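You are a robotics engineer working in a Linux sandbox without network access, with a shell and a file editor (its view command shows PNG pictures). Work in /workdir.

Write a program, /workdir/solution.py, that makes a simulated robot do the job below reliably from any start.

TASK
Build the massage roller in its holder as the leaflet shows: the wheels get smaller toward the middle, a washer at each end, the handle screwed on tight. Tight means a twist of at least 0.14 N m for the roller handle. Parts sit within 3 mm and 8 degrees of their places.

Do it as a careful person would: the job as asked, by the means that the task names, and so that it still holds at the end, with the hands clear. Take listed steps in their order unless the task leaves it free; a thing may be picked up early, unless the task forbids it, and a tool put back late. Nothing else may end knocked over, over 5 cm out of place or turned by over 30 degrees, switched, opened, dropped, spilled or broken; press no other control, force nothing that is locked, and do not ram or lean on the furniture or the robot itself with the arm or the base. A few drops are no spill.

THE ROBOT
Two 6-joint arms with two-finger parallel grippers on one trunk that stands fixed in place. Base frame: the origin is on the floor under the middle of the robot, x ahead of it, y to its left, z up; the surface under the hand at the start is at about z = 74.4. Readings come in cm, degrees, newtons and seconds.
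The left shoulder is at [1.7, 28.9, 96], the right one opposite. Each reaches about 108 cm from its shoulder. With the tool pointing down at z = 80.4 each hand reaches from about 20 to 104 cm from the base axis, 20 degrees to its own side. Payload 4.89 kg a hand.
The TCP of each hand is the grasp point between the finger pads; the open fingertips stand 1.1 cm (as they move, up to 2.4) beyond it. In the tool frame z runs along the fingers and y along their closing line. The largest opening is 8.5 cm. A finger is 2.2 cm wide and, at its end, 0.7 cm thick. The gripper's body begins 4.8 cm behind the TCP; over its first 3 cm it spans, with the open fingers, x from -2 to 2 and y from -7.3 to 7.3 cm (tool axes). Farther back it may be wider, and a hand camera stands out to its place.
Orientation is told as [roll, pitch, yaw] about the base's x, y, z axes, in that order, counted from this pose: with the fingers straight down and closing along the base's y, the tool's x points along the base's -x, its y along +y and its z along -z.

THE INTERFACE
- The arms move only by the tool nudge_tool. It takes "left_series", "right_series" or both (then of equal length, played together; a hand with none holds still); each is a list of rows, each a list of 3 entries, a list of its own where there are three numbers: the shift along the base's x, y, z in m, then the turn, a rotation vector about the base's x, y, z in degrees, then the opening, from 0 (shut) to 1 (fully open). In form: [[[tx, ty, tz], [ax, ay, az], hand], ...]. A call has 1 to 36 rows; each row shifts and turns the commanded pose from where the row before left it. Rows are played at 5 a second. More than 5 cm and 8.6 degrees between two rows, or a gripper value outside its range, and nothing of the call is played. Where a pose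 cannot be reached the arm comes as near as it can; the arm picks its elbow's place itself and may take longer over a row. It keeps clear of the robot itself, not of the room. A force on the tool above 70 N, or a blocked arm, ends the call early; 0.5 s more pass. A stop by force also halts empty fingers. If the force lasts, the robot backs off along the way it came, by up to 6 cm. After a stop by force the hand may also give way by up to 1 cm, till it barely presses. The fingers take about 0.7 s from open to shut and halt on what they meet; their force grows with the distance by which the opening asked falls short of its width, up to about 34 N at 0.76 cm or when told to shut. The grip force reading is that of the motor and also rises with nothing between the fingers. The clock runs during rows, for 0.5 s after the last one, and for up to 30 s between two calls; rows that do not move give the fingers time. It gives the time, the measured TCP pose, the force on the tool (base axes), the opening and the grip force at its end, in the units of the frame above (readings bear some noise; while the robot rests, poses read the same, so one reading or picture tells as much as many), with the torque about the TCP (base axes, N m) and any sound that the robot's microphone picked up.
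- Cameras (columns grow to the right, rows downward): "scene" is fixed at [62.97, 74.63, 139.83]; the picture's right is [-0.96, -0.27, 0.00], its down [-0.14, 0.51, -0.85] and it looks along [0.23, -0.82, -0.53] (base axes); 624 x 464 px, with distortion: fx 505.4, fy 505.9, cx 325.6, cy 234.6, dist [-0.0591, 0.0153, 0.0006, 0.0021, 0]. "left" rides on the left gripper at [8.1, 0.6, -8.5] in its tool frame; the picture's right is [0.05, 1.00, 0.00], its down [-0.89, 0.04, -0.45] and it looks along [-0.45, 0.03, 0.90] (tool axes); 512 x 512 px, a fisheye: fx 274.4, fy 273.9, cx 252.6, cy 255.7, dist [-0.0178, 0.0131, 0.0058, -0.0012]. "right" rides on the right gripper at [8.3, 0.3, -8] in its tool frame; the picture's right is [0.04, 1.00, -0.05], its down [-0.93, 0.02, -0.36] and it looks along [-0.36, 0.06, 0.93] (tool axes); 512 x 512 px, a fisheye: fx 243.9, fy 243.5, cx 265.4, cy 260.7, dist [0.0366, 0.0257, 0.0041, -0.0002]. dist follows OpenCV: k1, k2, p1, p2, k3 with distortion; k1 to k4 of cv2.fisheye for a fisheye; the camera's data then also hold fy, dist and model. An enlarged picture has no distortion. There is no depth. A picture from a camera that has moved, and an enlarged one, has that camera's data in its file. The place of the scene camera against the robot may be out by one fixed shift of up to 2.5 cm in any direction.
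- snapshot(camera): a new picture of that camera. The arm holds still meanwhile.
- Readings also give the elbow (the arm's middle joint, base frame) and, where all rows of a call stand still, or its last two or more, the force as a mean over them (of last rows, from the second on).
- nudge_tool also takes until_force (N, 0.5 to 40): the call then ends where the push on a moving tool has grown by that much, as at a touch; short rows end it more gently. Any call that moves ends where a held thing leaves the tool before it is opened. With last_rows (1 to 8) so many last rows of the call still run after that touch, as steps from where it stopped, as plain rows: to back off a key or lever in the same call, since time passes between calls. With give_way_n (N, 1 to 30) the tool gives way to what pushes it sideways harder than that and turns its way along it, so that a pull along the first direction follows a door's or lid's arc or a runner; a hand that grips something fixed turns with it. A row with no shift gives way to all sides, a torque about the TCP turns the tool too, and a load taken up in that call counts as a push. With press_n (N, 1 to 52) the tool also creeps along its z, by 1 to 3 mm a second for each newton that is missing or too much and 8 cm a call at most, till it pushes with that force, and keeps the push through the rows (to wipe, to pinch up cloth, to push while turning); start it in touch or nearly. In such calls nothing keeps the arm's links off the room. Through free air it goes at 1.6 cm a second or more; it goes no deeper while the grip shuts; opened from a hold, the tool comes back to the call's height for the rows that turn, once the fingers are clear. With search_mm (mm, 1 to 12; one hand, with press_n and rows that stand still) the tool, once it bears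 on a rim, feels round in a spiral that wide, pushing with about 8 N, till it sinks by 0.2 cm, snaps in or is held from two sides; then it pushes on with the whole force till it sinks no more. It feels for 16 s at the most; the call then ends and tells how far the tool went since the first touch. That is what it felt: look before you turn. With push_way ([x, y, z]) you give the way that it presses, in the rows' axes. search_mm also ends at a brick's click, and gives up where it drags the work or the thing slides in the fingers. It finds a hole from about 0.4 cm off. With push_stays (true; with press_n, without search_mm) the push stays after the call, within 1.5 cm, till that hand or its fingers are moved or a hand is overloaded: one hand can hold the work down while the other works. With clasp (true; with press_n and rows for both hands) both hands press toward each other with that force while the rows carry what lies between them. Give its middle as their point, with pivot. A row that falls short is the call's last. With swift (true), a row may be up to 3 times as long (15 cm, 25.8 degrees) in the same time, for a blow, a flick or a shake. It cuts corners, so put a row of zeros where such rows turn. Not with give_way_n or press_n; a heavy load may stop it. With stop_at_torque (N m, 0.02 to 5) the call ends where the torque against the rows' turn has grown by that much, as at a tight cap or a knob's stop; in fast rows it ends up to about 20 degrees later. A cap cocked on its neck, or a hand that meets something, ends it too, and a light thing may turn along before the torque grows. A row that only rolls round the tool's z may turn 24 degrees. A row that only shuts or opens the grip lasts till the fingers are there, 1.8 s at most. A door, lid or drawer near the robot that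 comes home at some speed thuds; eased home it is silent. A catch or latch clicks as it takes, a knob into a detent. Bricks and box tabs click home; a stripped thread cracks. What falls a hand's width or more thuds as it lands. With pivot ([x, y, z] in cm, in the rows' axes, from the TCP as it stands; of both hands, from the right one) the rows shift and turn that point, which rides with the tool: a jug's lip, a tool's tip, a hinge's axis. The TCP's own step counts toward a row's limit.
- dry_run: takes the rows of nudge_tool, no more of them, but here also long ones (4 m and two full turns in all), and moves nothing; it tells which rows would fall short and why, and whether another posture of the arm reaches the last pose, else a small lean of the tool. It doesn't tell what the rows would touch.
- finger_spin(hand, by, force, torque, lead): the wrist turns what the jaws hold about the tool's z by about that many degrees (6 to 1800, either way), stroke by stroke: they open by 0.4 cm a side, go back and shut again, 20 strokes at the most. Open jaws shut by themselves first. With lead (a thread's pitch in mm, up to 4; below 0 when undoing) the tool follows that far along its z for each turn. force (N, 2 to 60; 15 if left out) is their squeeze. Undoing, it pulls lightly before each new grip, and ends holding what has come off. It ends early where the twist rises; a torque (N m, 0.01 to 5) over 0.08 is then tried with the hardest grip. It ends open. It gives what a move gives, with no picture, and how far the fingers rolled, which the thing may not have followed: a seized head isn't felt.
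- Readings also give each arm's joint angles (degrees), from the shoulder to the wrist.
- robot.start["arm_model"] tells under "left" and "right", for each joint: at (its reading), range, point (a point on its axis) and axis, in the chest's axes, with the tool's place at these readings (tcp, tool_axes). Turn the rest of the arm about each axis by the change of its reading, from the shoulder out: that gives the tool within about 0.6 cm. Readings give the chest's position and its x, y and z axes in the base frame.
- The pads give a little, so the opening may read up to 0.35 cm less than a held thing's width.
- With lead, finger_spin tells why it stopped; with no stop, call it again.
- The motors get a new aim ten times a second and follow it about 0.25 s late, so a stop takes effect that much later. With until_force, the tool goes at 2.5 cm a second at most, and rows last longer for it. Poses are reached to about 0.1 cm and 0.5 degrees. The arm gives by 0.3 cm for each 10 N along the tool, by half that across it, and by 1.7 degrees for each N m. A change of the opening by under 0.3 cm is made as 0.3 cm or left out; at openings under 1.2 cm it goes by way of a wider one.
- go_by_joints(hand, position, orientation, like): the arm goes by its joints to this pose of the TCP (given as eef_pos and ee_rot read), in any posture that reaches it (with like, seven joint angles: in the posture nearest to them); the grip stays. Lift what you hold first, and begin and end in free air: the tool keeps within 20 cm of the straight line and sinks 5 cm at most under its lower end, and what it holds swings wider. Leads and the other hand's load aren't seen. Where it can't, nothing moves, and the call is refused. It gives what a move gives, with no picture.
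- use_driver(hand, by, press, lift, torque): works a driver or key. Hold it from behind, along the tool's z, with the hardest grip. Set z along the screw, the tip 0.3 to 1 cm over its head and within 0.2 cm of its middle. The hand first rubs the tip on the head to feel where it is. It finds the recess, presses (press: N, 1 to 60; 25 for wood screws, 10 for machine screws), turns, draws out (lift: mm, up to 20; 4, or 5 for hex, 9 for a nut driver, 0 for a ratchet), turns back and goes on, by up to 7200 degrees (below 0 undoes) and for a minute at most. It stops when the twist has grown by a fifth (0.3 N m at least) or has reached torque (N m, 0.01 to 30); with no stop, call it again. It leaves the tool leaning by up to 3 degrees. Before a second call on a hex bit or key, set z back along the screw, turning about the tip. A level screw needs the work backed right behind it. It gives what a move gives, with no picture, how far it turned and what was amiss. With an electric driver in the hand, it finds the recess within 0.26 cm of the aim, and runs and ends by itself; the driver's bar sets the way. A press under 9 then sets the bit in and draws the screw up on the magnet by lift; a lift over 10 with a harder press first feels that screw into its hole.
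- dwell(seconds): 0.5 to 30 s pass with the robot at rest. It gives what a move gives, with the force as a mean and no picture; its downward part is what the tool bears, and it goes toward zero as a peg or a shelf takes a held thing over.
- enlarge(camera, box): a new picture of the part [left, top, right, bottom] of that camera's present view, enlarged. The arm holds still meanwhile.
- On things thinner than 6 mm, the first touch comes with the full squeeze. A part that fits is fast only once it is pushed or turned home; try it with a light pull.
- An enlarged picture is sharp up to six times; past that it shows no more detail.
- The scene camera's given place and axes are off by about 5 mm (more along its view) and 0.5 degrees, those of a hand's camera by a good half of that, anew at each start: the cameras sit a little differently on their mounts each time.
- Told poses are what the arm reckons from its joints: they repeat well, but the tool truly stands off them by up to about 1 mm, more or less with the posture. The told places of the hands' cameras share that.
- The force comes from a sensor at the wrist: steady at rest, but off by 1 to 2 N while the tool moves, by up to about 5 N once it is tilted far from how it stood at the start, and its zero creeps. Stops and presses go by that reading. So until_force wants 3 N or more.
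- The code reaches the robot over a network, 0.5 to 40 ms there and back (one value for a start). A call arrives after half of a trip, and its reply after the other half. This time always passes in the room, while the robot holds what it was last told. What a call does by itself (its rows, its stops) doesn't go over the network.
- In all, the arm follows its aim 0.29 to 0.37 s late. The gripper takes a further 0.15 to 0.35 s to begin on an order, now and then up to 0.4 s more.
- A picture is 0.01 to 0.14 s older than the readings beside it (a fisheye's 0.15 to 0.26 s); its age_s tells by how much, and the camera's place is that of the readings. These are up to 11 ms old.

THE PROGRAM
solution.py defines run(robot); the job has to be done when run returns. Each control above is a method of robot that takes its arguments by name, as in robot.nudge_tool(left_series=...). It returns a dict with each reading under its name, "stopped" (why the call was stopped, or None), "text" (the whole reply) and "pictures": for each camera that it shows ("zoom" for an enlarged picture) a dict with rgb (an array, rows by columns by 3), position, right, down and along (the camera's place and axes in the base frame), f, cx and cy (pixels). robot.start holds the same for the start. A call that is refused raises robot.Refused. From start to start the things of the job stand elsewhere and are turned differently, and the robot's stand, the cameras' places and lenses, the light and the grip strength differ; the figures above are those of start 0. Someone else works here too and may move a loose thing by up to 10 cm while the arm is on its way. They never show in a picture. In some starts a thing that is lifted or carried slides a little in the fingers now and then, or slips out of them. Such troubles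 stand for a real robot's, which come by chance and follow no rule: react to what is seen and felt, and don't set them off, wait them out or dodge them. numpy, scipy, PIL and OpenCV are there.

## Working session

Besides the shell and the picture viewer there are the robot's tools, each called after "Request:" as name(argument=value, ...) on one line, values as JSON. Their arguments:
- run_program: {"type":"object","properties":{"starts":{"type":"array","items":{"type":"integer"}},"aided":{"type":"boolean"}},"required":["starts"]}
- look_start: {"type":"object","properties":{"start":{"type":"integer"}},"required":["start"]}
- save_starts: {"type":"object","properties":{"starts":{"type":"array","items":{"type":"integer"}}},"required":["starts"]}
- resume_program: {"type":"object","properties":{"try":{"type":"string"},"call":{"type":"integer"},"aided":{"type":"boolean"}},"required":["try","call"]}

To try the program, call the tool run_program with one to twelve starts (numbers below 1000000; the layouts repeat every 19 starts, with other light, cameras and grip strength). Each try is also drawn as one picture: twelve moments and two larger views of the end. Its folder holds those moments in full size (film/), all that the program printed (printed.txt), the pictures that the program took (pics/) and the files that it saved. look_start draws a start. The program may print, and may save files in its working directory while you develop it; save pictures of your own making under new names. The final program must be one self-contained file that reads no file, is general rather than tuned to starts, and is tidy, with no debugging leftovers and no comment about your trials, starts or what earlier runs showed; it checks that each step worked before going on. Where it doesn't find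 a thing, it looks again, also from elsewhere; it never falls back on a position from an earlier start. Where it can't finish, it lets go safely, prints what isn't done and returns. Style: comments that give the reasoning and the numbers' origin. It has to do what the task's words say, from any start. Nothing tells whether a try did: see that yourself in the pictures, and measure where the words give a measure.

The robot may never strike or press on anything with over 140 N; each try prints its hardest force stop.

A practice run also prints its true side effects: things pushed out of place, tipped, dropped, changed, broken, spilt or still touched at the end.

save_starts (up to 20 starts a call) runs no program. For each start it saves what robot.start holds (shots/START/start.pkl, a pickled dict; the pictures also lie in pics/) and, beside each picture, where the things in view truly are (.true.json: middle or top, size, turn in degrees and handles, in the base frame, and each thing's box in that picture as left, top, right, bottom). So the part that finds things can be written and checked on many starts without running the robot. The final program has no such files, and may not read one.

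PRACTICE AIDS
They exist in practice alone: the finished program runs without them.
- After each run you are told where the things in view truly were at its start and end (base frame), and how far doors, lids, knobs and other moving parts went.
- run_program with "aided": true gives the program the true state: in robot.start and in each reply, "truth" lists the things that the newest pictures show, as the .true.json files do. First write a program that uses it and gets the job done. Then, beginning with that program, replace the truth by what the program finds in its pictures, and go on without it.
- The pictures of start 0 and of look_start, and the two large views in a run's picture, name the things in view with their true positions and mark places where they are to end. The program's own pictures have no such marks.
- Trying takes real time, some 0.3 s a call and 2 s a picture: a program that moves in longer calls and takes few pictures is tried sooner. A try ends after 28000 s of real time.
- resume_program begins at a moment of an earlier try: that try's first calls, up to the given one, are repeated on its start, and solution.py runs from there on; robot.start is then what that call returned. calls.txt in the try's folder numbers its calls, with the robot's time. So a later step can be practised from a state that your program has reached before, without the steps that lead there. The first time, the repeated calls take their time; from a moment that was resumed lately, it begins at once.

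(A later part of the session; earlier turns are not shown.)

```bash
cd /workdir; ls; wc -l dev/src.py; sed -n 1,420p dev/src.py
```

```text
data
dev
pics
runs
shots
solution.py
start0
1333 dev/src.py
"""Build the massage roller: thread two washers and eight wheels on the axle, screw the handle on.

Wheels and washers are taken with the hand leaning by 40 degrees. The hand's camera then stands
right above the part and looks down its hole, the rod passes the palm, and both arms reach the rod.
The handle is first stood on its bored end, so that it can be taken from above and spun.

Lengths are in cm and angles in degrees, in the base frame unless said otherwise.
"""
from dataclasses import dataclass, replace

import cv2
import numpy as np
from scipy import ndimage, optimize, signal
from scipy.spatial.transform import Rotation


@dataclass(frozen=True)
class Kind:
    name: str
    radius: float
    thickness: float


# Measured sizes of a middling kit. A kit is larger or smaller as a whole; its scale is found
# from the height of the rod.
WASHER = Kind("washer", 1.49, 0.76)
LARGE_TOOTHED = Kind("large toothed wheel", 2.72, 1.44)
LARGE_SMOOTH = Kind("large smooth wheel", 2.49, 1.44)
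SMALL_TOOTHED = Kind("small toothed wheel", 2.14, 1.44)
SMALL_SMOOTH = Kind("small smooth wheel", 1.90, 1.44)
HOLE_RADII = (0.41, 0.58)          # spans the bore and the rim of its chamfer
HANDLE_LENGTH, HANDLE_FLATS, HANDLE_CORNERS = 6.73, 2.50, 2.89
BORE_RADII = (0.34, 0.50)          # spans the bore, which is in one end of the handle only
MAT_HALF = np.array([13.0, 29.85])
MAT_THICKNESS = 0.75
HOLDER_RADIUS, HOLDER_HEIGHT = 2.85, 3.47
HOLDER_AHEAD = 2.87                # of the mat's middle
SHOULDER_HEIGHT, TIP_HEIGHT = 7.12, 21.58   # of the axle, above the mat
TIP_RADII = (0.23, 0.35)           # spans the rod's bright end face inside its chamfer
LEAD_IN = 0.73                     # the handle slips on so far before its thread takes
PITCH_MM, THREAD_TURNS = 1.25, 3.5

# The leaflet's order from the bottom up: the wheels get smaller toward the middle.
LOWER_HALF = [WASHER, LARGE_TOOTHED, LARGE_SMOOTH, SMALL_TOOTHED, SMALL_SMOOTH]
ORDER = LOWER_HALF + LOWER_HALF[::-1]

# The task asks for 0.14 N m; the wrist's reading scatters by some 0.03, the pads slip at 0.45.
TWIST_ASKED, TWIST_PROVED = 0.25, 0.2

ROWS_PER_CALL = 36
FULL_OPENING = 8.5
LEAN = 40.0           # the camera is 9.2 beside and 10.6 behind a pad's corner: this puts it on top
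FINGER_ROOM = 0.9     # opening beyond a disc's width; its place is known to about 0.1
HANDLE_OPENING = HANDLE_CORNERS + 1.8
PAD = np.array([0.0, 0.0, 1.4])   # tool frame: between the pads, 1 short of the shut fingertips
TOUCH = 4.0           # N; the force reading is off by up to 2 N while the tool moves
TABLE_GUESS = 74.4    # the stated rough height of the work surface
ATTEMPTS = 12
UP = np.array([0.0, 0.0, 1.0])
LEVEL = np.eye(3)[:2]


class Setback(Exception):
    """A step did not work out; the job goes on from a fresh look."""


class GiveUp(Exception):
    """The job cannot be finished."""


def level(angle):
    """Level unit vector(s) at this angle from the base's x."""
    angle = np.radians(angle)
    return np.stack([np.cos(angle), np.sin(angle), np.zeros_like(angle)], -1)


def at_height(point, z):
    return np.array([point[0], point[1], z])


def apart(a, b):
    """Distance of two points as seen from above."""
    return float(np.hypot(a[0] - b[0], a[1] - b[1]))


def hops(rings):
    """Level offsets for finding a hole, nearest first: the rod's chamfer catches from about 1 mm."""
    return [np.zeros(3)] + [0.13 * ring * level(60 * k / ring) for ring in range(1, rings + 1) for k in range(6 * ring)]


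def fingertip(width):
    """How far the fingertips stand beyond the TCP: 2.4 shut and 1.1 open, on a 5.7 cm link."""
    return np.sqrt(5.7 ** 2 - (width / 2 - 0.6) ** 2) - 3.27


# ---------------------------------------------------------------------------------------------
# Pictures
# ---------------------------------------------------------------------------------------------

class View:
    """A picture with its camera. mount_error is a shift and a turn (radians) in camera axes."""

    def __init__(self, picture, mount_error):
        self.picture = picture
        self.mount_error = mount_error

    def camera(self):
        told = np.array([self.picture[axis] for axis in ("right", "down", "along")])
        place = self.picture["position"] + self.mount_error[:3] @ told
        return place, Rotation.from_rotvec(self.mount_error[3:]).as_matrix() @ told

    def pixels(self, points):
        lens = self.picture
        place, axes = self.camera()
        local = (points - place) @ axes.T
        if lens.get("model") == "fisheye":
            aside = np.hypot(local[..., 0], local[..., 1]) + 1e-9
            angle = np.arctan2(aside, local[..., 2])
            gain = angle * np.polyval([*lens["dist"][::-1], 1], angle ** 2) / aside
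        else:
            gain = 1 / np.maximum(local[..., 2], 1e-3)
        focal = [lens["f"], lens.get("fy", lens["f"])]
        return local[..., :2] * gain[..., None] * focal + [lens["cx"], lens["cy"]]

    def shows(self, points):
        pixels = self.pixels(points)
        return ((pixels >= 0) & (pixels < self.picture["rgb"].shape[1::-1])).all(-1)

    def colours(self, points):
        """Log colours at a 2-D array of points: shadow and exposure then only add a constant."""
        rgb = cv2.remap(self.picture["rgb"].astype(np.float32), self.pixels(points).astype(np.float32),
                        None, cv2.INTER_LINEAR, borderMode=cv2.BORDER_REPLICATE)
        return np.log(rgb + 12)   # the offset tames the grain in dark places

    def plan(self, middle, half, step, plane=LEVEL):
        """The square about middle in this plane, as if seen face on: points and colours."""
        ticks = np.arange(-round(half / step), round(half / step) + 1) * step
        points = middle + np.stack(np.meshgrid(ticks, ticks, indexing="ij"), -1) @ plane
        return points, self.colours(points)

    def slide(self, point, z):
        """The point at height z that shows at the same pixel."""
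        place = self.camera()[0]
        return place + (point - place) * (z - place[2]) / (point[2] - place[2])


@dataclass
class Disc:
    """A loose wheel or washer; place is the middle of its upper face."""
    kind: Kind
    place: np.ndarray


@dataclass
class Patch:
    """A thing's outline from above. axis is its long way; corner is that of a hexagon."""
    place: np.ndarray
    length: float
    width: float
    axis: float
    corner: float = 0.0
    alone: bool = True

    @property
    def standing(self):
        return self.length < 1.5 * self.width   # the handle has 1.15 standing and 2.3 lying

    def headings(self, step):
        """Headings that close on the standing handle's flats (step 60), or on its corners too (step 30)."""
        return np.arange(self.corner % step, 360, step)


def warmth(colours):
    """Red over blue: against the table, wood has 0.2 and more, a washer 0, the mat about -0.2."""
    return colours[..., 0] - colours[..., 2]


def is_wood(colours, neutral):
    """Overexposed wood is less warm, since its red is clipped first."""
    return warmth(colours) - neutral > np.interp(np.exp(colours[..., 0]), [130, 250, 265], [0.2, 0.13, 0.07])


def wood_mask(colours, neutral):
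    """Where a plan shows wood. The black fingers may have any tint, so very dark places are left out."""
    colours = ndimage.gaussian_filter(colours, (1, 1, 0))
    return ndimage.binary_fill_holes(is_wood(colours, neutral) & (colours[..., 0] > np.log(60)))


def slope(image, blur):
    """The gradient as complex numbers, for each channel."""
    blur = (blur, blur, 0)
    return ndimage.gaussian_filter(image, blur, (1, 0, 0)) + 1j * ndimage.gaussian_filter(image, blur, (0, 1, 0))


def ring_votes(field, radius, fold):
    """For each pixel, how well the field points away from it on a ring (radius in pixels)."""
    ticks = np.arange(-int(radius + 3), int(radius + 3) + 1)
    offset = ticks[:, None] + 1j * ticks
    weight = np.exp(-(abs(offset) - radius) ** 2)
    kernel = weight * np.exp(-1j * fold * np.angle(-offset)) / weight.sum()
    return signal.fftconvolve(field, kernel, "same").real


def find_circle(view, guess, radii, search, bright, plane=LEVEL):
    """Middle of the most complete circle near guess that is brighter (or darker) inside, or None."""
    step = radii[1] / 40
    sign = -1 if bright else 1
    points, colours = view.plan(guess, search + 1.15 * radii[1], step, plane)
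    field = sign * slope(colours, 1.2).mean(-1)
    field /= abs(field) + 0.01   # faint and strong edges count alike, the grain does not
    tried = np.arange(radii[0], radii[1], step)
    votes = np.array([ring_votes(field, radius / step, 1) for radius in tried])
    votes[:, np.linalg.norm(points - guess, axis=-1) > search] = 0
    k, i, j = np.unravel_index(votes.argmax(), votes.shape)
    if votes[k, i, j] < 0.58:    # a whole circle has about 0.9, stray edges up to 0.5
        return None
    # Refine on the steepest place along each of 72 spokes.
    spokes = level(np.arange(0, 360, 5))[:, :2]
    along = tried[k] + np.arange(-16, 17) * step / 4
    profile = view.colours(points[i, j] + along[:, None, None] * (spokes @ plane)).mean(-1)
    edge = along[(sign * ndimage.gaussian_filter1d(np.exp(profile), 4, 0, 1, mode="nearest")).argmax(0)]
    fit = optimize.least_squares(lambda p: spokes @ p[:2] + p[2] - edge, [0, 0, tried[k]],
                                 loss="cauchy", f_scale=step)
    return points[i, j] + fit.x[:2] @ plane


def disc_kind(view, middle, neutral):
    """Which part has its hole at middle, or None. neutral is the table's warmth in this camera."""
    radii = np.arange(0.7, 3.4, 0.03)
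    colours = view.colours(middle + radii[:, None, None] * level(np.arange(128) * 360 / 128))
    if colours[radii < 1.1].std((0, 1)).mean() > 0.2:   # a part's face is even: 0.15 at most
        return None
    # A low percentile over the spokes leaves out neighbours and the flank that shows at a slant.
    warm = np.percentile(warmth(colours), 40, axis=1)
    face, ground = np.median(warm[radii < 1.2]), np.median(warm[radii > 3.1])
    if warm.max() - neutral < 0.145:   # glare may grey a wheel's face, but its rim has 0.2 and more
        shade = np.median(colours.mean(-1), axis=1)
        white = shade[radii < 1.2].mean() > max(shade[radii > 1.7].mean() - 0.05, np.log(100))
        return WASHER if white else None
    radius = radii[np.argmax((warm < (face + ground) / 2) & (radii > 1.2))]
    if not 1.65 < radius < 3.0:
        return None
    # Eleven to fifteen teeth ripple the brightness round the rim.
    rim = colours.mean(-1)[(radii > 0.75 * radius) & (radii < radius)].mean(0)
    toothed = np.linalg.norm(np.fft.rfft(rim)[10:33]) / 64 > 0.05   # 0.07 and more; smooth under 0.035
    kinds = (LARGE_TOOTHED, SMALL_TOOTHED) if toothed else (LARGE_SMOOTH, SMALL_SMOOTH)
    return min(kinds, key=lambda kind: abs(0.945 * kind.radius - radius))   # rounded rims read small


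def find_discs(view, middle, half, neutral):
    """Wheels and washers in the square about middle, found by the round edge of their holes."""
    step = 0.07
    points, colours = view.plan(middle, half, step)
    field = slope(colours, 1)
    field = (field ** 2).sum(-1) / ((abs(field) ** 2).sum(-1) + 0.0012)   # squared: either contrast
    votes = ring_votes(field, 0.48 / step, 2)
    peaks = (votes == ndimage.maximum_filter(votes, 21)) & (votes > 0.6)   # stray edges have up to 0.5
    found = [Disc(disc_kind(view, place, neutral), place) for place in points[peaks]]
    return [disc for disc in found if disc.kind]


def find_patches(view, points, mask, known):
    """The whole, compact patches of a mask over a level plan, leaving out the known circles."""
    for place, radius in known:
        middle, rim = (view.slide(point, points[0, 0, 2]) for point in (place, place + radius * level(0)))
        mask = mask & (np.linalg.norm(points - middle, axis=-1) > apart(middle, rim))
    brush = cv2.getStructuringElement(cv2.MORPH_ELLIPSE, (int(0.25 / apart(points[0, 0], points[0, 1])) * 2 + 1,) * 2)
    mask = cv2.morphologyEx(mask.astype(np.uint8), cv2.MORPH_OPEN, brush)
    contours = cv2.findContours(mask, cv2.RETR_EXTERNAL, cv2.CHAIN_APPROX_NONE)[0]
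    outlines = [points[contour[:, 0, 1], contour[:, 0, 0], :2].astype(np.float32) for contour in contours]
    found = []
    for contour, outline in zip(contours, outlines):
        if contour.min() == 0 or contour.max() == len(mask) - 1:   # cut by the plan's border
            continue
        centre, (length, width), axis = cv2.minAreaRect(outline)
        if length < width:
            length, width, axis = width, length, axis + 90
        if cv2.contourArea(outline) > 0.62 * length * width:   # a hexagon fills 0.75, an ellipse 0.79
            spoke = (outline - centre) @ [1, 1j]
            corner = np.angle((spoke ** 6).sum(), deg=True) / 6
            alone = sum(apart(other.mean(0), centre) < 10 for other in outlines) == 1
            found.append(Patch(at_height(centre, points[0, 0, 2]), length, width, axis, corner, alone))
    return found


def has_bore(view, face, plane):
    return find_circle(view, face, BORE_RADII, 1.2, bright=False, plane=plane) is not None


def mat_outline(view, middle, half):
    """Outline points of the largest teal patch. The mat fills a third to a half of the square."""
    points, colours = view.plan(middle, half, half / 200)
    teal = ndimage.gaussian_filter(colours[..., 1] + colours[..., 2] - 2 * colours[..., 0], 1)
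    band = (abs(points[..., 0] - middle[0]) < 21) & view.shows(points)
    table, mat = np.percentile(teal[band], [30, 82])
    mask = cv2.morphologyEx(((teal > (table + mat) / 2) & band).astype(np.uint8), cv2.MORPH_OPEN, np.ones((7, 7)))
    contours = cv2.findContours(mask, cv2.RETR_EXTERNAL, cv2.CHAIN_APPROX_SIMPLE)[0]
    if not contours:
        return np.zeros((0, 2), np.float32)
    contour = max(contours, key=cv2.contourArea)
    return points[contour[:, 0, 1], contour[:, 0, 0], :2].astype(np.float32)


@dataclass
class Mat:
    """The work board: the middle of its top, and the direction of its short side."""
    middle: np.ndarray
    ahead: float

    @staticmethod
    def around(outline, z):
        """The mat that has this outline, or None if the size is not the mat's."""
        if len(outline) < 4:
            return None
        centre, size, angle = cv2.minAreaRect(outline)
        if size[0] > size[1]:
            size, angle = size[::-1], angle + 90
        if np.abs(np.array(size) / (2 * MAT_HALF) - 1).max() > 0.13:
            return None
        return Mat(at_height(centre, z), (angle + 90) % 180 - 90)

    @property
    def z(self):
        return self.middle[2]

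    def point(self, ahead, left):
        return self.middle + ahead * level(self.ahead) + left * level(self.ahead + 90)

    def local(self, points):
        return (points - self.middle) @ level(np.array([self.ahead, self.ahead + 90])).T


# ---------------------------------------------------------------------------------------------
# Arms
# ---------------------------------------------------------------------------------------------

TOOL_DOWN = np.diag([-1.0, 1.0, -1.0])


@dataclass(frozen=True)
class Pose:
    """heading: the side on which the camera stands out. lean: the wrist's lean away from that side.

    Headings run through one turn from the arm's bearing, where the wrist has its stop.
    """
    tcp: np.ndarray
    heading: float
    lean: float

    @staticmethod
    def placing(tool_point, place, heading, lean):
        """The pose that brings this point of the tool to that place."""
        return Pose(place - Pose(place, heading, lean).axes @ tool_point, heading, lean)

    @property
    def axes(self):
        return Rotation.from_euler("ZY", [self.heading - 180, self.lean], degrees=True).as_matrix() @ TOOL_DOWN

    @property
    def numbers(self):
        return [*self.tcp, self.heading, self.lean]

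    def shifted(self, shift):
        return replace(self, tcp=self.tcp + shift)

    def no_lower_than(self, z):
        return self.shifted(UP * max(0.0, z - self.tcp[2]))

    def steps_to(self, goal, step):
        """Poses along the straight way, within a row's limits of 5 cm and 8.6 degrees."""
        shift, turn, tip = goal.tcp - self.tcp, goal.heading - self.heading, goal.lean - self.lean
        count = int(max(np.linalg.norm(shift) / step, np.hypot(turn, tip) / 7)) + 1
        return [Pose(self.tcp + t * shift, self.heading + t * turn, self.lean + t * tip)
                for t in np.arange(1, count + 1) / count]


class Arm:
    # From the arm model: TCP to wrist, the wrist's short link, the hand's offset from the arm's
    # plane, and upper arm plus forearm (81.7) less a margin against the stretched elbow.
    HAND, LINK, OFFSET, SPAN = 24.2, 10.0, 13.4, 81.2

    def __init__(self, robot, side):
        self.robot, self.side = robot, side
        self.inward = 1 if side == "right" else -1
        self.easy_heading = 180 - 135 * self.inward   # fingers ahead and inward, wrist outside
        self.inward_heading = 180 - 80 * self.inward  # fingers inward: the wrist stays high at any lean
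        self.pivot = np.add(robot.start["chest position"], robot.start["arm_model"][side]["point"][0])
        self.read(robot.start)
        self.opening = FULL_OPENING
        self.load = None            # what the fingers hold
        self.lens = robot.start["pictures"][side]
        self.camera_place = (self.lens["position"] - self.pose.tcp) @ self.axes
        self.camera_axes = {axis: self.lens[axis] @ self.axes for axis in ("right", "down", "along")}
        self.mount_error = np.zeros(6)
        self.neutral = 0.0          # the table's warmth in this camera
        self.tip = None             # the rod's tip and the mat's height by this arm's own reckoning
        self.mat_z = None

    def read(self, reply):
        tcp = np.array(reply[self.side + "_eef_pos"])
        self.axes = Rotation.from_euler("xyz", reply[self.side + "_ee_rot"], degrees=True).as_matrix() @ TOOL_DOWN
        heading = np.degrees(np.arctan2(self.axes[1, 1], self.axes[0, 1])) + 90
        bearing = self.bearing(tcp - self.HAND * self.axes[:, 2])
        lean = np.degrees(np.arctan2(self.axes[2, 0], -self.axes[2, 2]))
        self.pose = Pose(tcp, bearing + (heading - bearing) % 360, lean)
        self.width = reply[self.side + "_gripper_width"]
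        self.twist = reply[self.side + "_ft_torque"][2]
        return reply

    def where(self, tool_point):
        return self.pose.tcp + self.axes @ tool_point

    def bearing(self, wrist):
        """The direction of the arm's plane with the wrist at this place."""
        x, y, _ = wrist - self.pivot
        return np.degrees(np.arctan2(y, x) - self.inward * np.arcsin(min(1.0, self.OFFSET / np.hypot(x, y))))

    def wrist(self, pose):
        """The wrist's two joints for this pose, or None if the arm cannot take it."""
        x, _, z = pose.axes.T
```

```bash
cd /workdir; sed -n 420,860p dev/src.py
```

```text
        x, _, z = pose.axes.T
        outer = pose.tcp - self.HAND * z
        bearing = self.bearing(outer)
        link = np.cross(z, level(bearing + 90))
        if np.linalg.norm(link) < 0.25:   # the wrist's axes would nearly line up
            return None
        link /= np.linalg.norm(link)
        out = outer - self.LINK * link - self.pivot
        # The last joint stops 5 degrees short of where the camera points straight away from the arm.
        if x @ link > np.cos(np.radians(8)) or not 0 < pose.heading - bearing < 360:
            return None
        if np.hypot(out @ level(bearing), out[2]) > self.SPAN:
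            return None
        return np.array([outer, self.pivot + out])

    def askew(self, grasps):
        """These grasps, a little turned where the wrist's stop is in the way: the fingers square things up."""
        return [replace(pose, heading=pose.heading + turn) for pose in grasps
                for turn in ([-10, 10] if self.wrist(pose) is None else [0])]

    def hull(self, pose, width):
        """Middles and radii of balls that cover the hand and the wrist, or None out of reach."""
        wrist = self.wrist(pose)
        if wrist is None:
            return None
        end, half = fingertip(width), width / 2
        finger = [(x, half + 0.38 + 0.08 * back, end - back, 0.4 + 0.08 * back)
                  for x in (-0.75, 0, 0.75) for back in (0.35, 1.2, 2.0, 2.8)]
        finger += [(0, half + 1.4, end - 4.6, 1.7), (0, half + 1.8, end - 6.2, 2.0),
                   (0, 5.2, -6.5, 2.3), (0, 1.8, -6.5, 2.3)]
        body = [(0, 0, z, 4.3) for z in (-11, -15, -19)] + [(-4.2, 0, -8.4, 2.3)]
        camera = [(*(self.camera_place + [0.5, 0, -1.2]), 2.4)]
        balls = np.array(finger + [(x, -y, z, r) for x, y, z, r in finger] + body + camera)
        return np.vstack([pose.tcp + balls[:, :3] @ pose.axes.T, wrist]), np.append(balls[:, 3], [6.5, 6.5])

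    def play(self, rows, **options):
        opening = float(np.clip(self.opening / FULL_OPENING, 0, 1))
        series = [[(shift / 100).tolist(), turn.tolist(), opening] for shift, turn in rows]
        reply = self.read(self.robot.nudge_tool(**{self.side + "_series": series}, **options))
        if self.load and ("left the tool" in (reply["stopped"] or "") or self.width < self.load.width - 0.8):
            name, self.load = self.load.name, None
            raise Setback(f"the {name} slipped out of the fingers")
        return reply

    def hold_still(self, rows, **options):
        return self.play([(np.zeros(3), np.zeros(3))] * rows, **options)

    def follow(self, goals, step, **options):
        """Go through these poses in straight lines. Gives the reason if the way ended early."""
        poses = []
        for start, goal in zip([self.pose, *goals], goals):
            if goal is goals[-1] or not np.allclose(start.numbers, goal.numbers):
                poses += start.steps_to(goal, step)
        for first in range(0, len(poses), ROWS_PER_CALL):
            rows, tcp, axes = [], self.pose.tcp, self.axes
            for pose in poses[first:first + ROWS_PER_CALL]:
                turn = Rotation.from_matrix(pose.axes @ axes.T).as_rotvec(degrees=True)
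                rows.append((pose.tcp - tcp, turn))
                tcp, axes = pose.tcp, pose.axes
            stopped = self.play(rows, **options)["stopped"]
            if stopped:
                return stopped
        return None

    def move(self, *goals):
        stopped = self.follow(goals, 3.5)
        if stopped or np.linalg.norm(self.pose.tcp - goals[-1].tcp) > 0.6:
            raise Setback(f"the {self.side} arm did not get there: {stopped}")

    def feel(self, goal, force=TOUCH, step=0.3):
        """Creep toward goal. True if something was touched on the way."""
        return self.follow([goal], step, until_force=force) is not None

    def land(self, pose, above, below):
        """Go down to a touch that is expected near pose: briskly at first, gently in this range."""
        if self.pose.tcp[2] > pose.tcp[2] + above + 0.3 and self.feel(pose.shifted(above * UP), 6, step=0.5):
            return True
        return self.feel(pose.shifted(-below * UP), step=0.15)

    def grip(self, opening):
        self.opening = opening
        self.hold_still(2)

    def let_go(self):
        self.load = None
        self.grip(min(FULL_OPENING, self.width + 1.6))

    def snapshot(self):
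        self.hold_still(1)   # a picture is up to 0.26 s old: it must be of the arm at rest
        return View(self.robot.snapshot(camera=self.side)["pictures"][self.side], self.mount_error)

    def look(self, middle, half):
        """An enlarged picture of everything within half of middle."""
        self.hold_still(1)
        now = {axis: self.axes @ way for axis, way in self.camera_axes.items()}
        now = View({**self.lens, **now, "position": self.where(self.camera_place)}, self.mount_error)
        pixels = now.pixels(middle + half * level(np.arange(0, 360, 30)))
        low, high = pixels.min(0), pixels.max(0)
        size = np.array(self.lens["rgb"].shape[1::-1])
        reach = np.clip((high - low).max() / 2, size.min() / 12, size.min() / 2 - 1)   # six times at most
        centre = np.clip((low + high) / 2, reach, size - 1 - reach)
        box = [int(round(edge)) for edge in (*(centre - reach), *(centre + reach))]
        return View(self.robot.enlarge(camera=self.side, box=box)["pictures"]["zoom"], self.mount_error)


@dataclass
class Load:
    """A held thing: the width it was gripped at, and its middle (tool frame) and outer radius."""
    name: str
    width: float
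    middle: np.ndarray
    radius: float
    height: float    # of its middle when it is put down as it is held


# ---------------------------------------------------------------------------------------------
# The job
# ---------------------------------------------------------------------------------------------

class Job:
    def __init__(self, robot):
        self.robot = robot
        self.arms = [Arm(robot, "left"), Arm(robot, "right")]
        self.working = set()     # arms that are out over the mat
        self.border = 0          # between the arms' shares of the mat, to the left of the rod
        self.mat = None
        self.tip = None
        self.scale = 1.0
        self.discs = []          # loose wheels and washers, as last seen
        self.tried = []          # places from which a disc was to be taken
        self.handle = None
        self.missed_rod = False  # the handle has come down beside the rod's tip before
        self.threaded = 0        # parts known to be on the rod
        self.in_doubt = False    # whether the next part may be on it as well
        self.handle_on = False
        self.tight = False

    # ----- Room to move -----

    def seat(self, count):
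        """Height of the top of a stack of so many parts, against the rod's tip."""
        return self.scale * (SHOULDER_HEIGHT + sum(kind.thickness for kind in ORDER[:count]) - TIP_HEIGHT)

    def off_mat(self, points):
        """How far beyond the mat's edge; below zero on the mat."""
        return (abs(self.mat.local(points)) - self.scale * MAT_HALF).max(-1)

    def on_table(self, place):
        """The table ends about 5 before the mat; what shows beyond that lies on the floor."""
        return self.mat.local(place)[0] > -MAT_HALF[0] - 5 and self.off_mat(place) < 20

    def is_part(self, patch):
        """Patches that crowd together behind the mat are the leaflet's drawings."""
        return self.on_table(patch.place) and (patch.alone or self.mat.local(patch.place)[0] < MAT_HALF[0] + 4)

    def posts(self, but=None):
        """Everything on the table as upright cylinders: x, y, top, radius."""
        vague = 1.0 * all(arm.tip is None for arm in self.arms)   # till the rod has been measured
        stack = self.tip + UP * self.seat(self.threaded + self.in_doubt)
        posts = [(*self.tip, 0.6 + vague), (*stack, HOLDER_RADIUS + vague)]
        if self.handle_on:
            posts.append((*(self.tip + UP * (HANDLE_LENGTH - LEAD_IN)), 1.5))
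        posts += [(*disc.place, self.scale * disc.kind.radius) for disc in self.discs if disc is not but]
        handle = self.handle
        if handle and handle is not but:
            top = self.mat.z + self.scale * (HANDLE_LENGTH if handle.standing else HANDLE_FLATS)
            for along in [0] if handle.standing else (-2.3, -1.15, 0, 1.15, 2.3):
                posts.append((*at_height(handle.place + along * level(handle.axis), top), 1.5))
        return np.array(posts)

    def clearance(self, middles, radii, but=None):
        posts = self.posts(but)
        aside = np.linalg.norm(middles[:, None, :2] - posts[:, :2], axis=-1) - posts[:, 3]
        above = middles[:, None, 2] - posts[:, 2]
        return float((np.hypot(np.maximum(aside, 0), np.maximum(above, 0)) - radii[:, None]).min())

    def behind(self, middles, radii):
        """How far these balls stand out toward the leaflet, which leans back behind the mat."""
        slant = 0.45 * (middles[:, 2] - self.mat.z)
        return float((self.mat.local(middles)[:, 0] + radii - slant).max() - MAT_HALF[0])

    def is_free(self, arm, pose, width=None, slack=0.0):
        """Whether the arm reaches this pose, with the hand and its load well clear of everything."""
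        hull = arm.hull(pose, width or arm.opening or arm.width)
        if hull is None:
            return False
        middles, radii = hull
        if self.behind(middles, radii) > max(3, self.behind(pose.tcp[None], 6)) + slack:   # only the fingers may
            return False
        if arm.load:
            middles = np.vstack([middles, pose.tcp + pose.axes @ arm.load.middle])
            radii = np.append(radii, arm.load.radius)
        return self.clearance(middles, radii) > 1.0 - slack

    def parking(self, arm):
        """Beside the mat's near corner and above the rod, out of the other arm's way."""
        return Pose(self.mat.middle + [-18, -36 * arm.inward, 30], arm.easy_heading, 10.0)

    def route(self, arm, goal, width=None):
        """Up, across and down, as low as the way is free, or None. A load rises to a high goal only at the end."""
        target = replace(goal, tcp=at_height(goal.tcp, self.mat.z)) if arm.load else goal
        # Half a turn of the wrist needs an upright hand, well in reach: beside the rod or before it.
        for hub in (None, self.mat.point(-5, -24 * arm.inward), self.mat.point(-16, -4 * arm.inward)):
            for height in (6.5, 8, 10, 13, 19, 25, 28, 31):
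                first, last = (pose.no_lower_than(self.mat.z + height) for pose in (arm.pose, target))
                between = [Pose(hub + 26 * UP, np.clip(pose.heading, 70, 290), 0.0)
                           for pose in (first, last) if hub is not None]
                route = [first, *between, last, last.no_lower_than(goal.tcp[2])]
                # The slack lets the hand leave a pose that it reached a little off.
                if all(self.is_free(arm, pose, width, slack=0.25)
                       for start, end in zip(route, route[1:]) for pose in start.steps_to(end, 1.5)):
                    return [*route, goal]
        return None

    def travel(self, arm, goal):
        route = self.route(arm, goal)
        if route is None:
            raise Setback(f"no free way for the {arm.side} arm")
        arm.move(*route)

    def park(self, arm):
        if arm in self.working:
            self.travel(arm, self.parking(arm))
            self.working.remove(arm)

    def call(self, arm):
        """Give this arm the mat to itself."""
        for other in self.arms:
            if other is not arm:
                self.park(other)
        self.working.add(arm)
        return arm

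    def arm_at_work(self):
        return self.call(min(self.arms, key=lambda arm: arm not in self.working))

    def arm_for(self, place):
        """The arm on this side of the rod, which never has to reach across it."""
        return self.arms[0] if place[1] > self.tip[1] + self.border else self.arms[1]

    def best(self, arm, poses, width=FULL_OPENING, but=None, rise=0.0):
        """Of the poses that can be reached from rise above, one with much room and little turning, or None."""
        usual = arm.pose.heading if arm.load else arm.easy_heading
        rated = []
        for pose in poses:
            hull = arm.hull(pose, width)
            if hull is None or not self.is_free(arm, pose.shifted(UP * rise), width):
                continue
            middles, radii = hull
            bulky = radii > 1   # all but the fingers' ends; they are less exact and get more margin
            room = self.clearance(middles, radii + 0.3 * bulky + 0.7 * (radii > 2.2), but)
            if room < -0.25 or (middles[:, 2] - radii)[bulky].min() < self.mat.z + 0.5:
                continue
            sunk = middles[:, 2] - radii < self.mat.z - 0.1
            if sunk.any():   # fingers that go down to the table should miss the mat's edge
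                gaps = np.hypot(self.off_mat(middles).clip(0), (middles[:, 2] - self.mat.z).clip(0))
                room = min(room, (gaps + self.off_mat(middles).clip(max=0) - radii)[sunk].min())
            # A millimetre of room is worth a turn of 70 degrees, till there are 6.
            turns = abs(pose.heading - usual) / 90 + 2 * (pose.lean != LEAN)
            cost = turns - 8 * min(room, 0.6) + max(self.behind(*hull) - 2, 0)
            rated.append((cost, pose))
        rated.sort(key=lambda entry: entry[0])
        return next((pose for _, pose in rated if self.route(arm, pose.shifted(UP * rise), width)), None)

    def easiest(self, arm, poses, *args, **options):
        pose = self.best(arm, poses, *args, **options)
        if pose is None:
            raise Setback(f"the {arm.side} hand has no room or reach there")
        return pose

    def look_down(self, arm, place, height, half):
        """A picture from straight above place. Behind the stack the hand has to stay above the rod."""
        def poses(height):
            return [Pose.placing(arm.camera_place, place + UP * height, heading, LEAN) for heading in range(0, 361, 15)]

        arm.opening = FULL_OPENING
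        self.travel(arm, self.best(arm, poses(height)) or self.easiest(arm, poses(35)))
        return arm.look(place, half)

    def free_spots(self, arm, room):
        """Places well on the mat, on this arm's side, with this much room; the handiest first."""
        spots = [self.mat.point(ahead, -arm.inward * aside) for ahead in range(-8, 9, 2) for aside in range(10, 25, 2)]
        spots.sort(key=lambda spot: apart(spot, self.mat.point(-7, -11 * arm.inward)))
        return [spot for spot in spots if self.clearance(spot[None], np.zeros(1)) > room]

    # ----- Finding things -----

    def overhead(self, arm, place):
        """The camera 40 above place; with this small lean the fingers hide nothing near it."""
        return Pose.placing(arm.camera_place, place + 40 * UP, arm.easy_heading, 10.0)

    def find_mat(self):
        """Find the mat roughly. The work lies ahead, about between the hands."""
        between = np.array([76, np.mean([arm.pose.tcp[1] for arm in self.arms]), TABLE_GUESS + MAT_THICKNESS])
        self.working.update(self.arms)
        for shift in ([0, 0, 0], [-6, 10, 0], [-6, -10, 0], [4, 0, 0]):
            for arm in self.arms:
                arm.move(self.overhead(arm, between + shift + [0, -20 * arm.inward, 0]))
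            for arm in self.arms:
                self.mat = Mat.around(mat_outline(arm.snapshot(), between + shift, 48), between[2])
                if self.mat:
                    self.tip = self.mat.point(HOLDER_AHEAD, 0) + UP * TIP_HEIGHT
                    return
        raise GiveUp("the work board was not found")

    def sight_rod(self, arm):
        """Find the tip's bright face and the holder's white top from five sides: (view, tip, holder) for each."""
        self.call(arm).opening = FULL_OPENING
        tip, holder = self.tip, at_height(self.tip, self.mat.z + self.scale * HOLDER_HEIGHT)
        back = at_height(arm.pivot - tip, 0) / apart(arm.pivot, tip)
        sightings = []
        for turn, lean, aside in ((0, LEAN, 0), (0, LEAN, 5), (80, 30, 3), (30, 5, 3), (0, 55, 0),
                                  (60, LEAN, 0), (20, 15, 0), (-25, 45, 2)):   # the last three are spares
            # Where the arm is stretched, a pose nearer to the easy one has to do.
            poses = [Pose.placing(arm.camera_place, tip + 18 * UP + aside * back,
                                  arm.easy_heading + arm.inward * (10 + share * turn), LEAN + share * (lean - LEAN))
                     for share in np.linspace(1, 0, 11)]
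            pose = next((pose for pose in poses if self.is_free(arm, pose)), None)
            if pose is None:
                continue
            self.travel(arm, pose)
            view = arm.look(tip, 5.5)
            foot = find_circle(view, holder, (0.9 * HOLDER_RADIUS, 1.1 * HOLDER_RADIUS), 4, bright=True)
            top = None if foot is None else find_circle(view, at_height(foot, tip[2]), TIP_RADII, 0.8, bright=True)
            if top is None:
                continue
            sightings.append((view, top, foot))
            _, tip, holder = sightings[0]
            if len(sightings) == 5:
                break
        if len(sightings) < 4:
            raise Setback("the rod was not seen from enough sides")
        return sightings

    def calibrate(self, arm):
        """Work out the rod's tip and the camera's mounting error together."""
        sightings = self.sight_rod(arm)

        def misfit(unknown):
            error, tip = unknown[:6], unknown[6:9]
            holder = at_height(unknown[9:], arm.mat_z + (tip[2] - arm.mat_z) * HOLDER_HEIGHT / TIP_HEIGHT)
            misses = [(View(view.picture, error).pixels(mark) - view.pixels(seen)) / view.picture["f"]
                      * np.linalg.norm(mark - view.picture["position"])
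                      for view, top, foot in sightings for mark, seen in ((tip, top), (holder, foot))]
            # Sightings are good to 0.2 mm; the mount is off by about 3 mm and 0.3 degrees.
            return np.concatenate([np.ravel(misses) / 0.02, error[:3] / 0.3, error[3:] / 0.005])

        _, top, foot = sightings[0]
        fit = optimize.least_squares(misfit, np.concatenate([arm.mount_error, top, foot[:2]]),
                                     loss="soft_l1", f_scale=2, x_scale="jac")
        if (abs(fit.fun) > 6).sum() > 2:   # the fit bears one stray sighting
            raise Setback("the sightings of the rod disagree")
        arm.mount_error = fit.x[:6]
        self.tip = arm.tip = fit.x[6:9]
        self.scale = np.mean([each.tip[2] - each.mat_z for each in self.arms if each.tip is not None]) / TIP_HEIGHT

    def sight_tip(self, arm):
        tip = find_circle(self.look_down(arm, arm.tip, 18, 2.5), arm.tip, TIP_RADII, 1.5, bright=True)
        if tip is None:
            raise Setback("the rod's tip was not seen")
        self.tip = arm.tip = tip

    def measure_mat(self):
        """The mat's place, each camera's colour cast, and where the parts lie."""
        places = [self.mat.point(0, -16 * arm.inward) for arm in self.arms]
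        views = [self.overview(arm, place) for arm, place in zip(self.arms, places)]
        mat = Mat.around(np.vstack([mat_outline(view, place, 22) for view, place in zip(views, places)]), self.mat.z)
        if mat is None:
            raise Setback("the mat's outline was not clear")
        self.mat, self.discs, self.handle = mat, [], None
        for arm, view, place in zip(self.arms, views, places):
            points, colours = view.plan(place, 18, 0.3)
            table = colours[abs(self.off_mat(points) - 2) < 1]
            arm.neutral = float(np.median(warmth(table[table[:, 0] <= np.median(table[:, 0])])))   # not clipped
            self.note(arm, view, place, 22)

    def touch_mat(self):
        """The mat's height by touch: a washer leaves the fingers only a millimetre or two to spare."""
        width = 2.0
        corner = np.array([-1.1, 0, fingertip(width)])
        for arm in self.arms:
            self.call(arm).opening = width
            poses = [Pose.placing(corner, spot, arm.easy_heading + arm.inward * turn, LEAN)
                     for spot in self.free_spots(arm, 2.0) for turn in (0, 30, 60)]
            pose = self.easiest(arm, poses, width + 2, rise=5)
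            self.travel(arm, pose.shifted(5 * UP))
            if not arm.land(pose, 1.5, 2.5):
                raise Setback("the mat was not felt where it was seen")
            arm.mat_z = arm.where(corner)[2]
            arm.move(pose.shifted(6 * UP))
        heights = [arm.mat_z for arm in self.arms]
        if np.ptp(heights) > 0.4:   # half a washer
            raise Setback("a finger came down on something that lies on the mat")
        self.mat = replace(self.mat, middle=at_height(self.mat.middle, np.mean(heights)))
        self.tip = self.mat.point(HOLDER_AHEAD, 0) + UP * TIP_HEIGHT

    def overview(self, arm, place):
        self.call(arm)
        arm.opening = FULL_OPENING
        pose = self.overhead(arm, place)
        while arm.wrist(pose) is None and pose.tcp[0] > 50:   # too far out: look from nearer by
            pose = pose.shifted([-2, 0, 0])
        self.travel(arm, pose)
        return arm.look(place, 23)

    def known(self):
        """Level circles that cover the loose wheels, the holder and the stack."""
        heights = np.linspace(self.mat.z, self.tip[2] + self.seat(self.threaded + self.in_doubt), 20)
        return ([(at_height(self.tip, z), HOLDER_RADIUS + 0.3) for z in heights]
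                + [(disc.place, disc.kind.radius + 0.5) for disc in self.discs if disc.kind is not WASHER])

    def note(self, arm, view, place, half):
        """Enter the loose things that this view shows within half of place; gives the discs."""
        middle = at_height(place, self.mat.z + 1.2)
        found = []
        for disc in find_discs(view, middle, half, arm.neutral):
            ground = self.mat.z - MAT_THICKNESS * (self.off_mat(disc.place) > disc.kind.radius)
            disc.place = view.slide(disc.place, ground + self.scale * disc.kind.thickness)
            # Parts on the rod show along the rod's own image.
            on_rod = min(apart(disc.place, view.slide(at_height(self.tip, z), disc.place[2]))
                         for z in np.linspace(self.mat.z, self.tip[2], 60)) < 1.5
            if self.on_table(disc.place) and not on_rod:
                found.append(disc)
        self.discs = found + [old for old in self.discs if all(
            apart(old.place, new.place) > 0.8 * (old.kind.radius + new.kind.radius) for new in found)]
        handle = self.find_handle(arm, view, middle, half)
        # Other things stand round the table, so a patch nearer to the mat is the likelier one.
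        if handle and (not self.handle or self.off_mat(handle.place) < max(self.off_mat(self.handle.place) + 1, 5)):
            self.handle = handle
        return found

    def find_handle(self, arm, view, middle, half):
        """The patch of wood in the square about middle that is most like the handle, or None."""
        points, colours = view.plan(middle, half, half / 200)
        patches = [patch for patch in find_patches(view, points, wood_mask(colours, arm.neutral), self.known())
                   if self.is_part(patch) and 2.3 < patch.width < 4.6 and patch.length < 9.5]   # slanting views enlarge
        return min(patches, default=None,
                   key=lambda patch: abs(patch.length - HANDLE_LENGTH) + 2 * abs(patch.width - HANDLE_CORNERS))

    def survey(self, enough):
        """Look the table over afresh, from more and more places, till enough() holds."""
```

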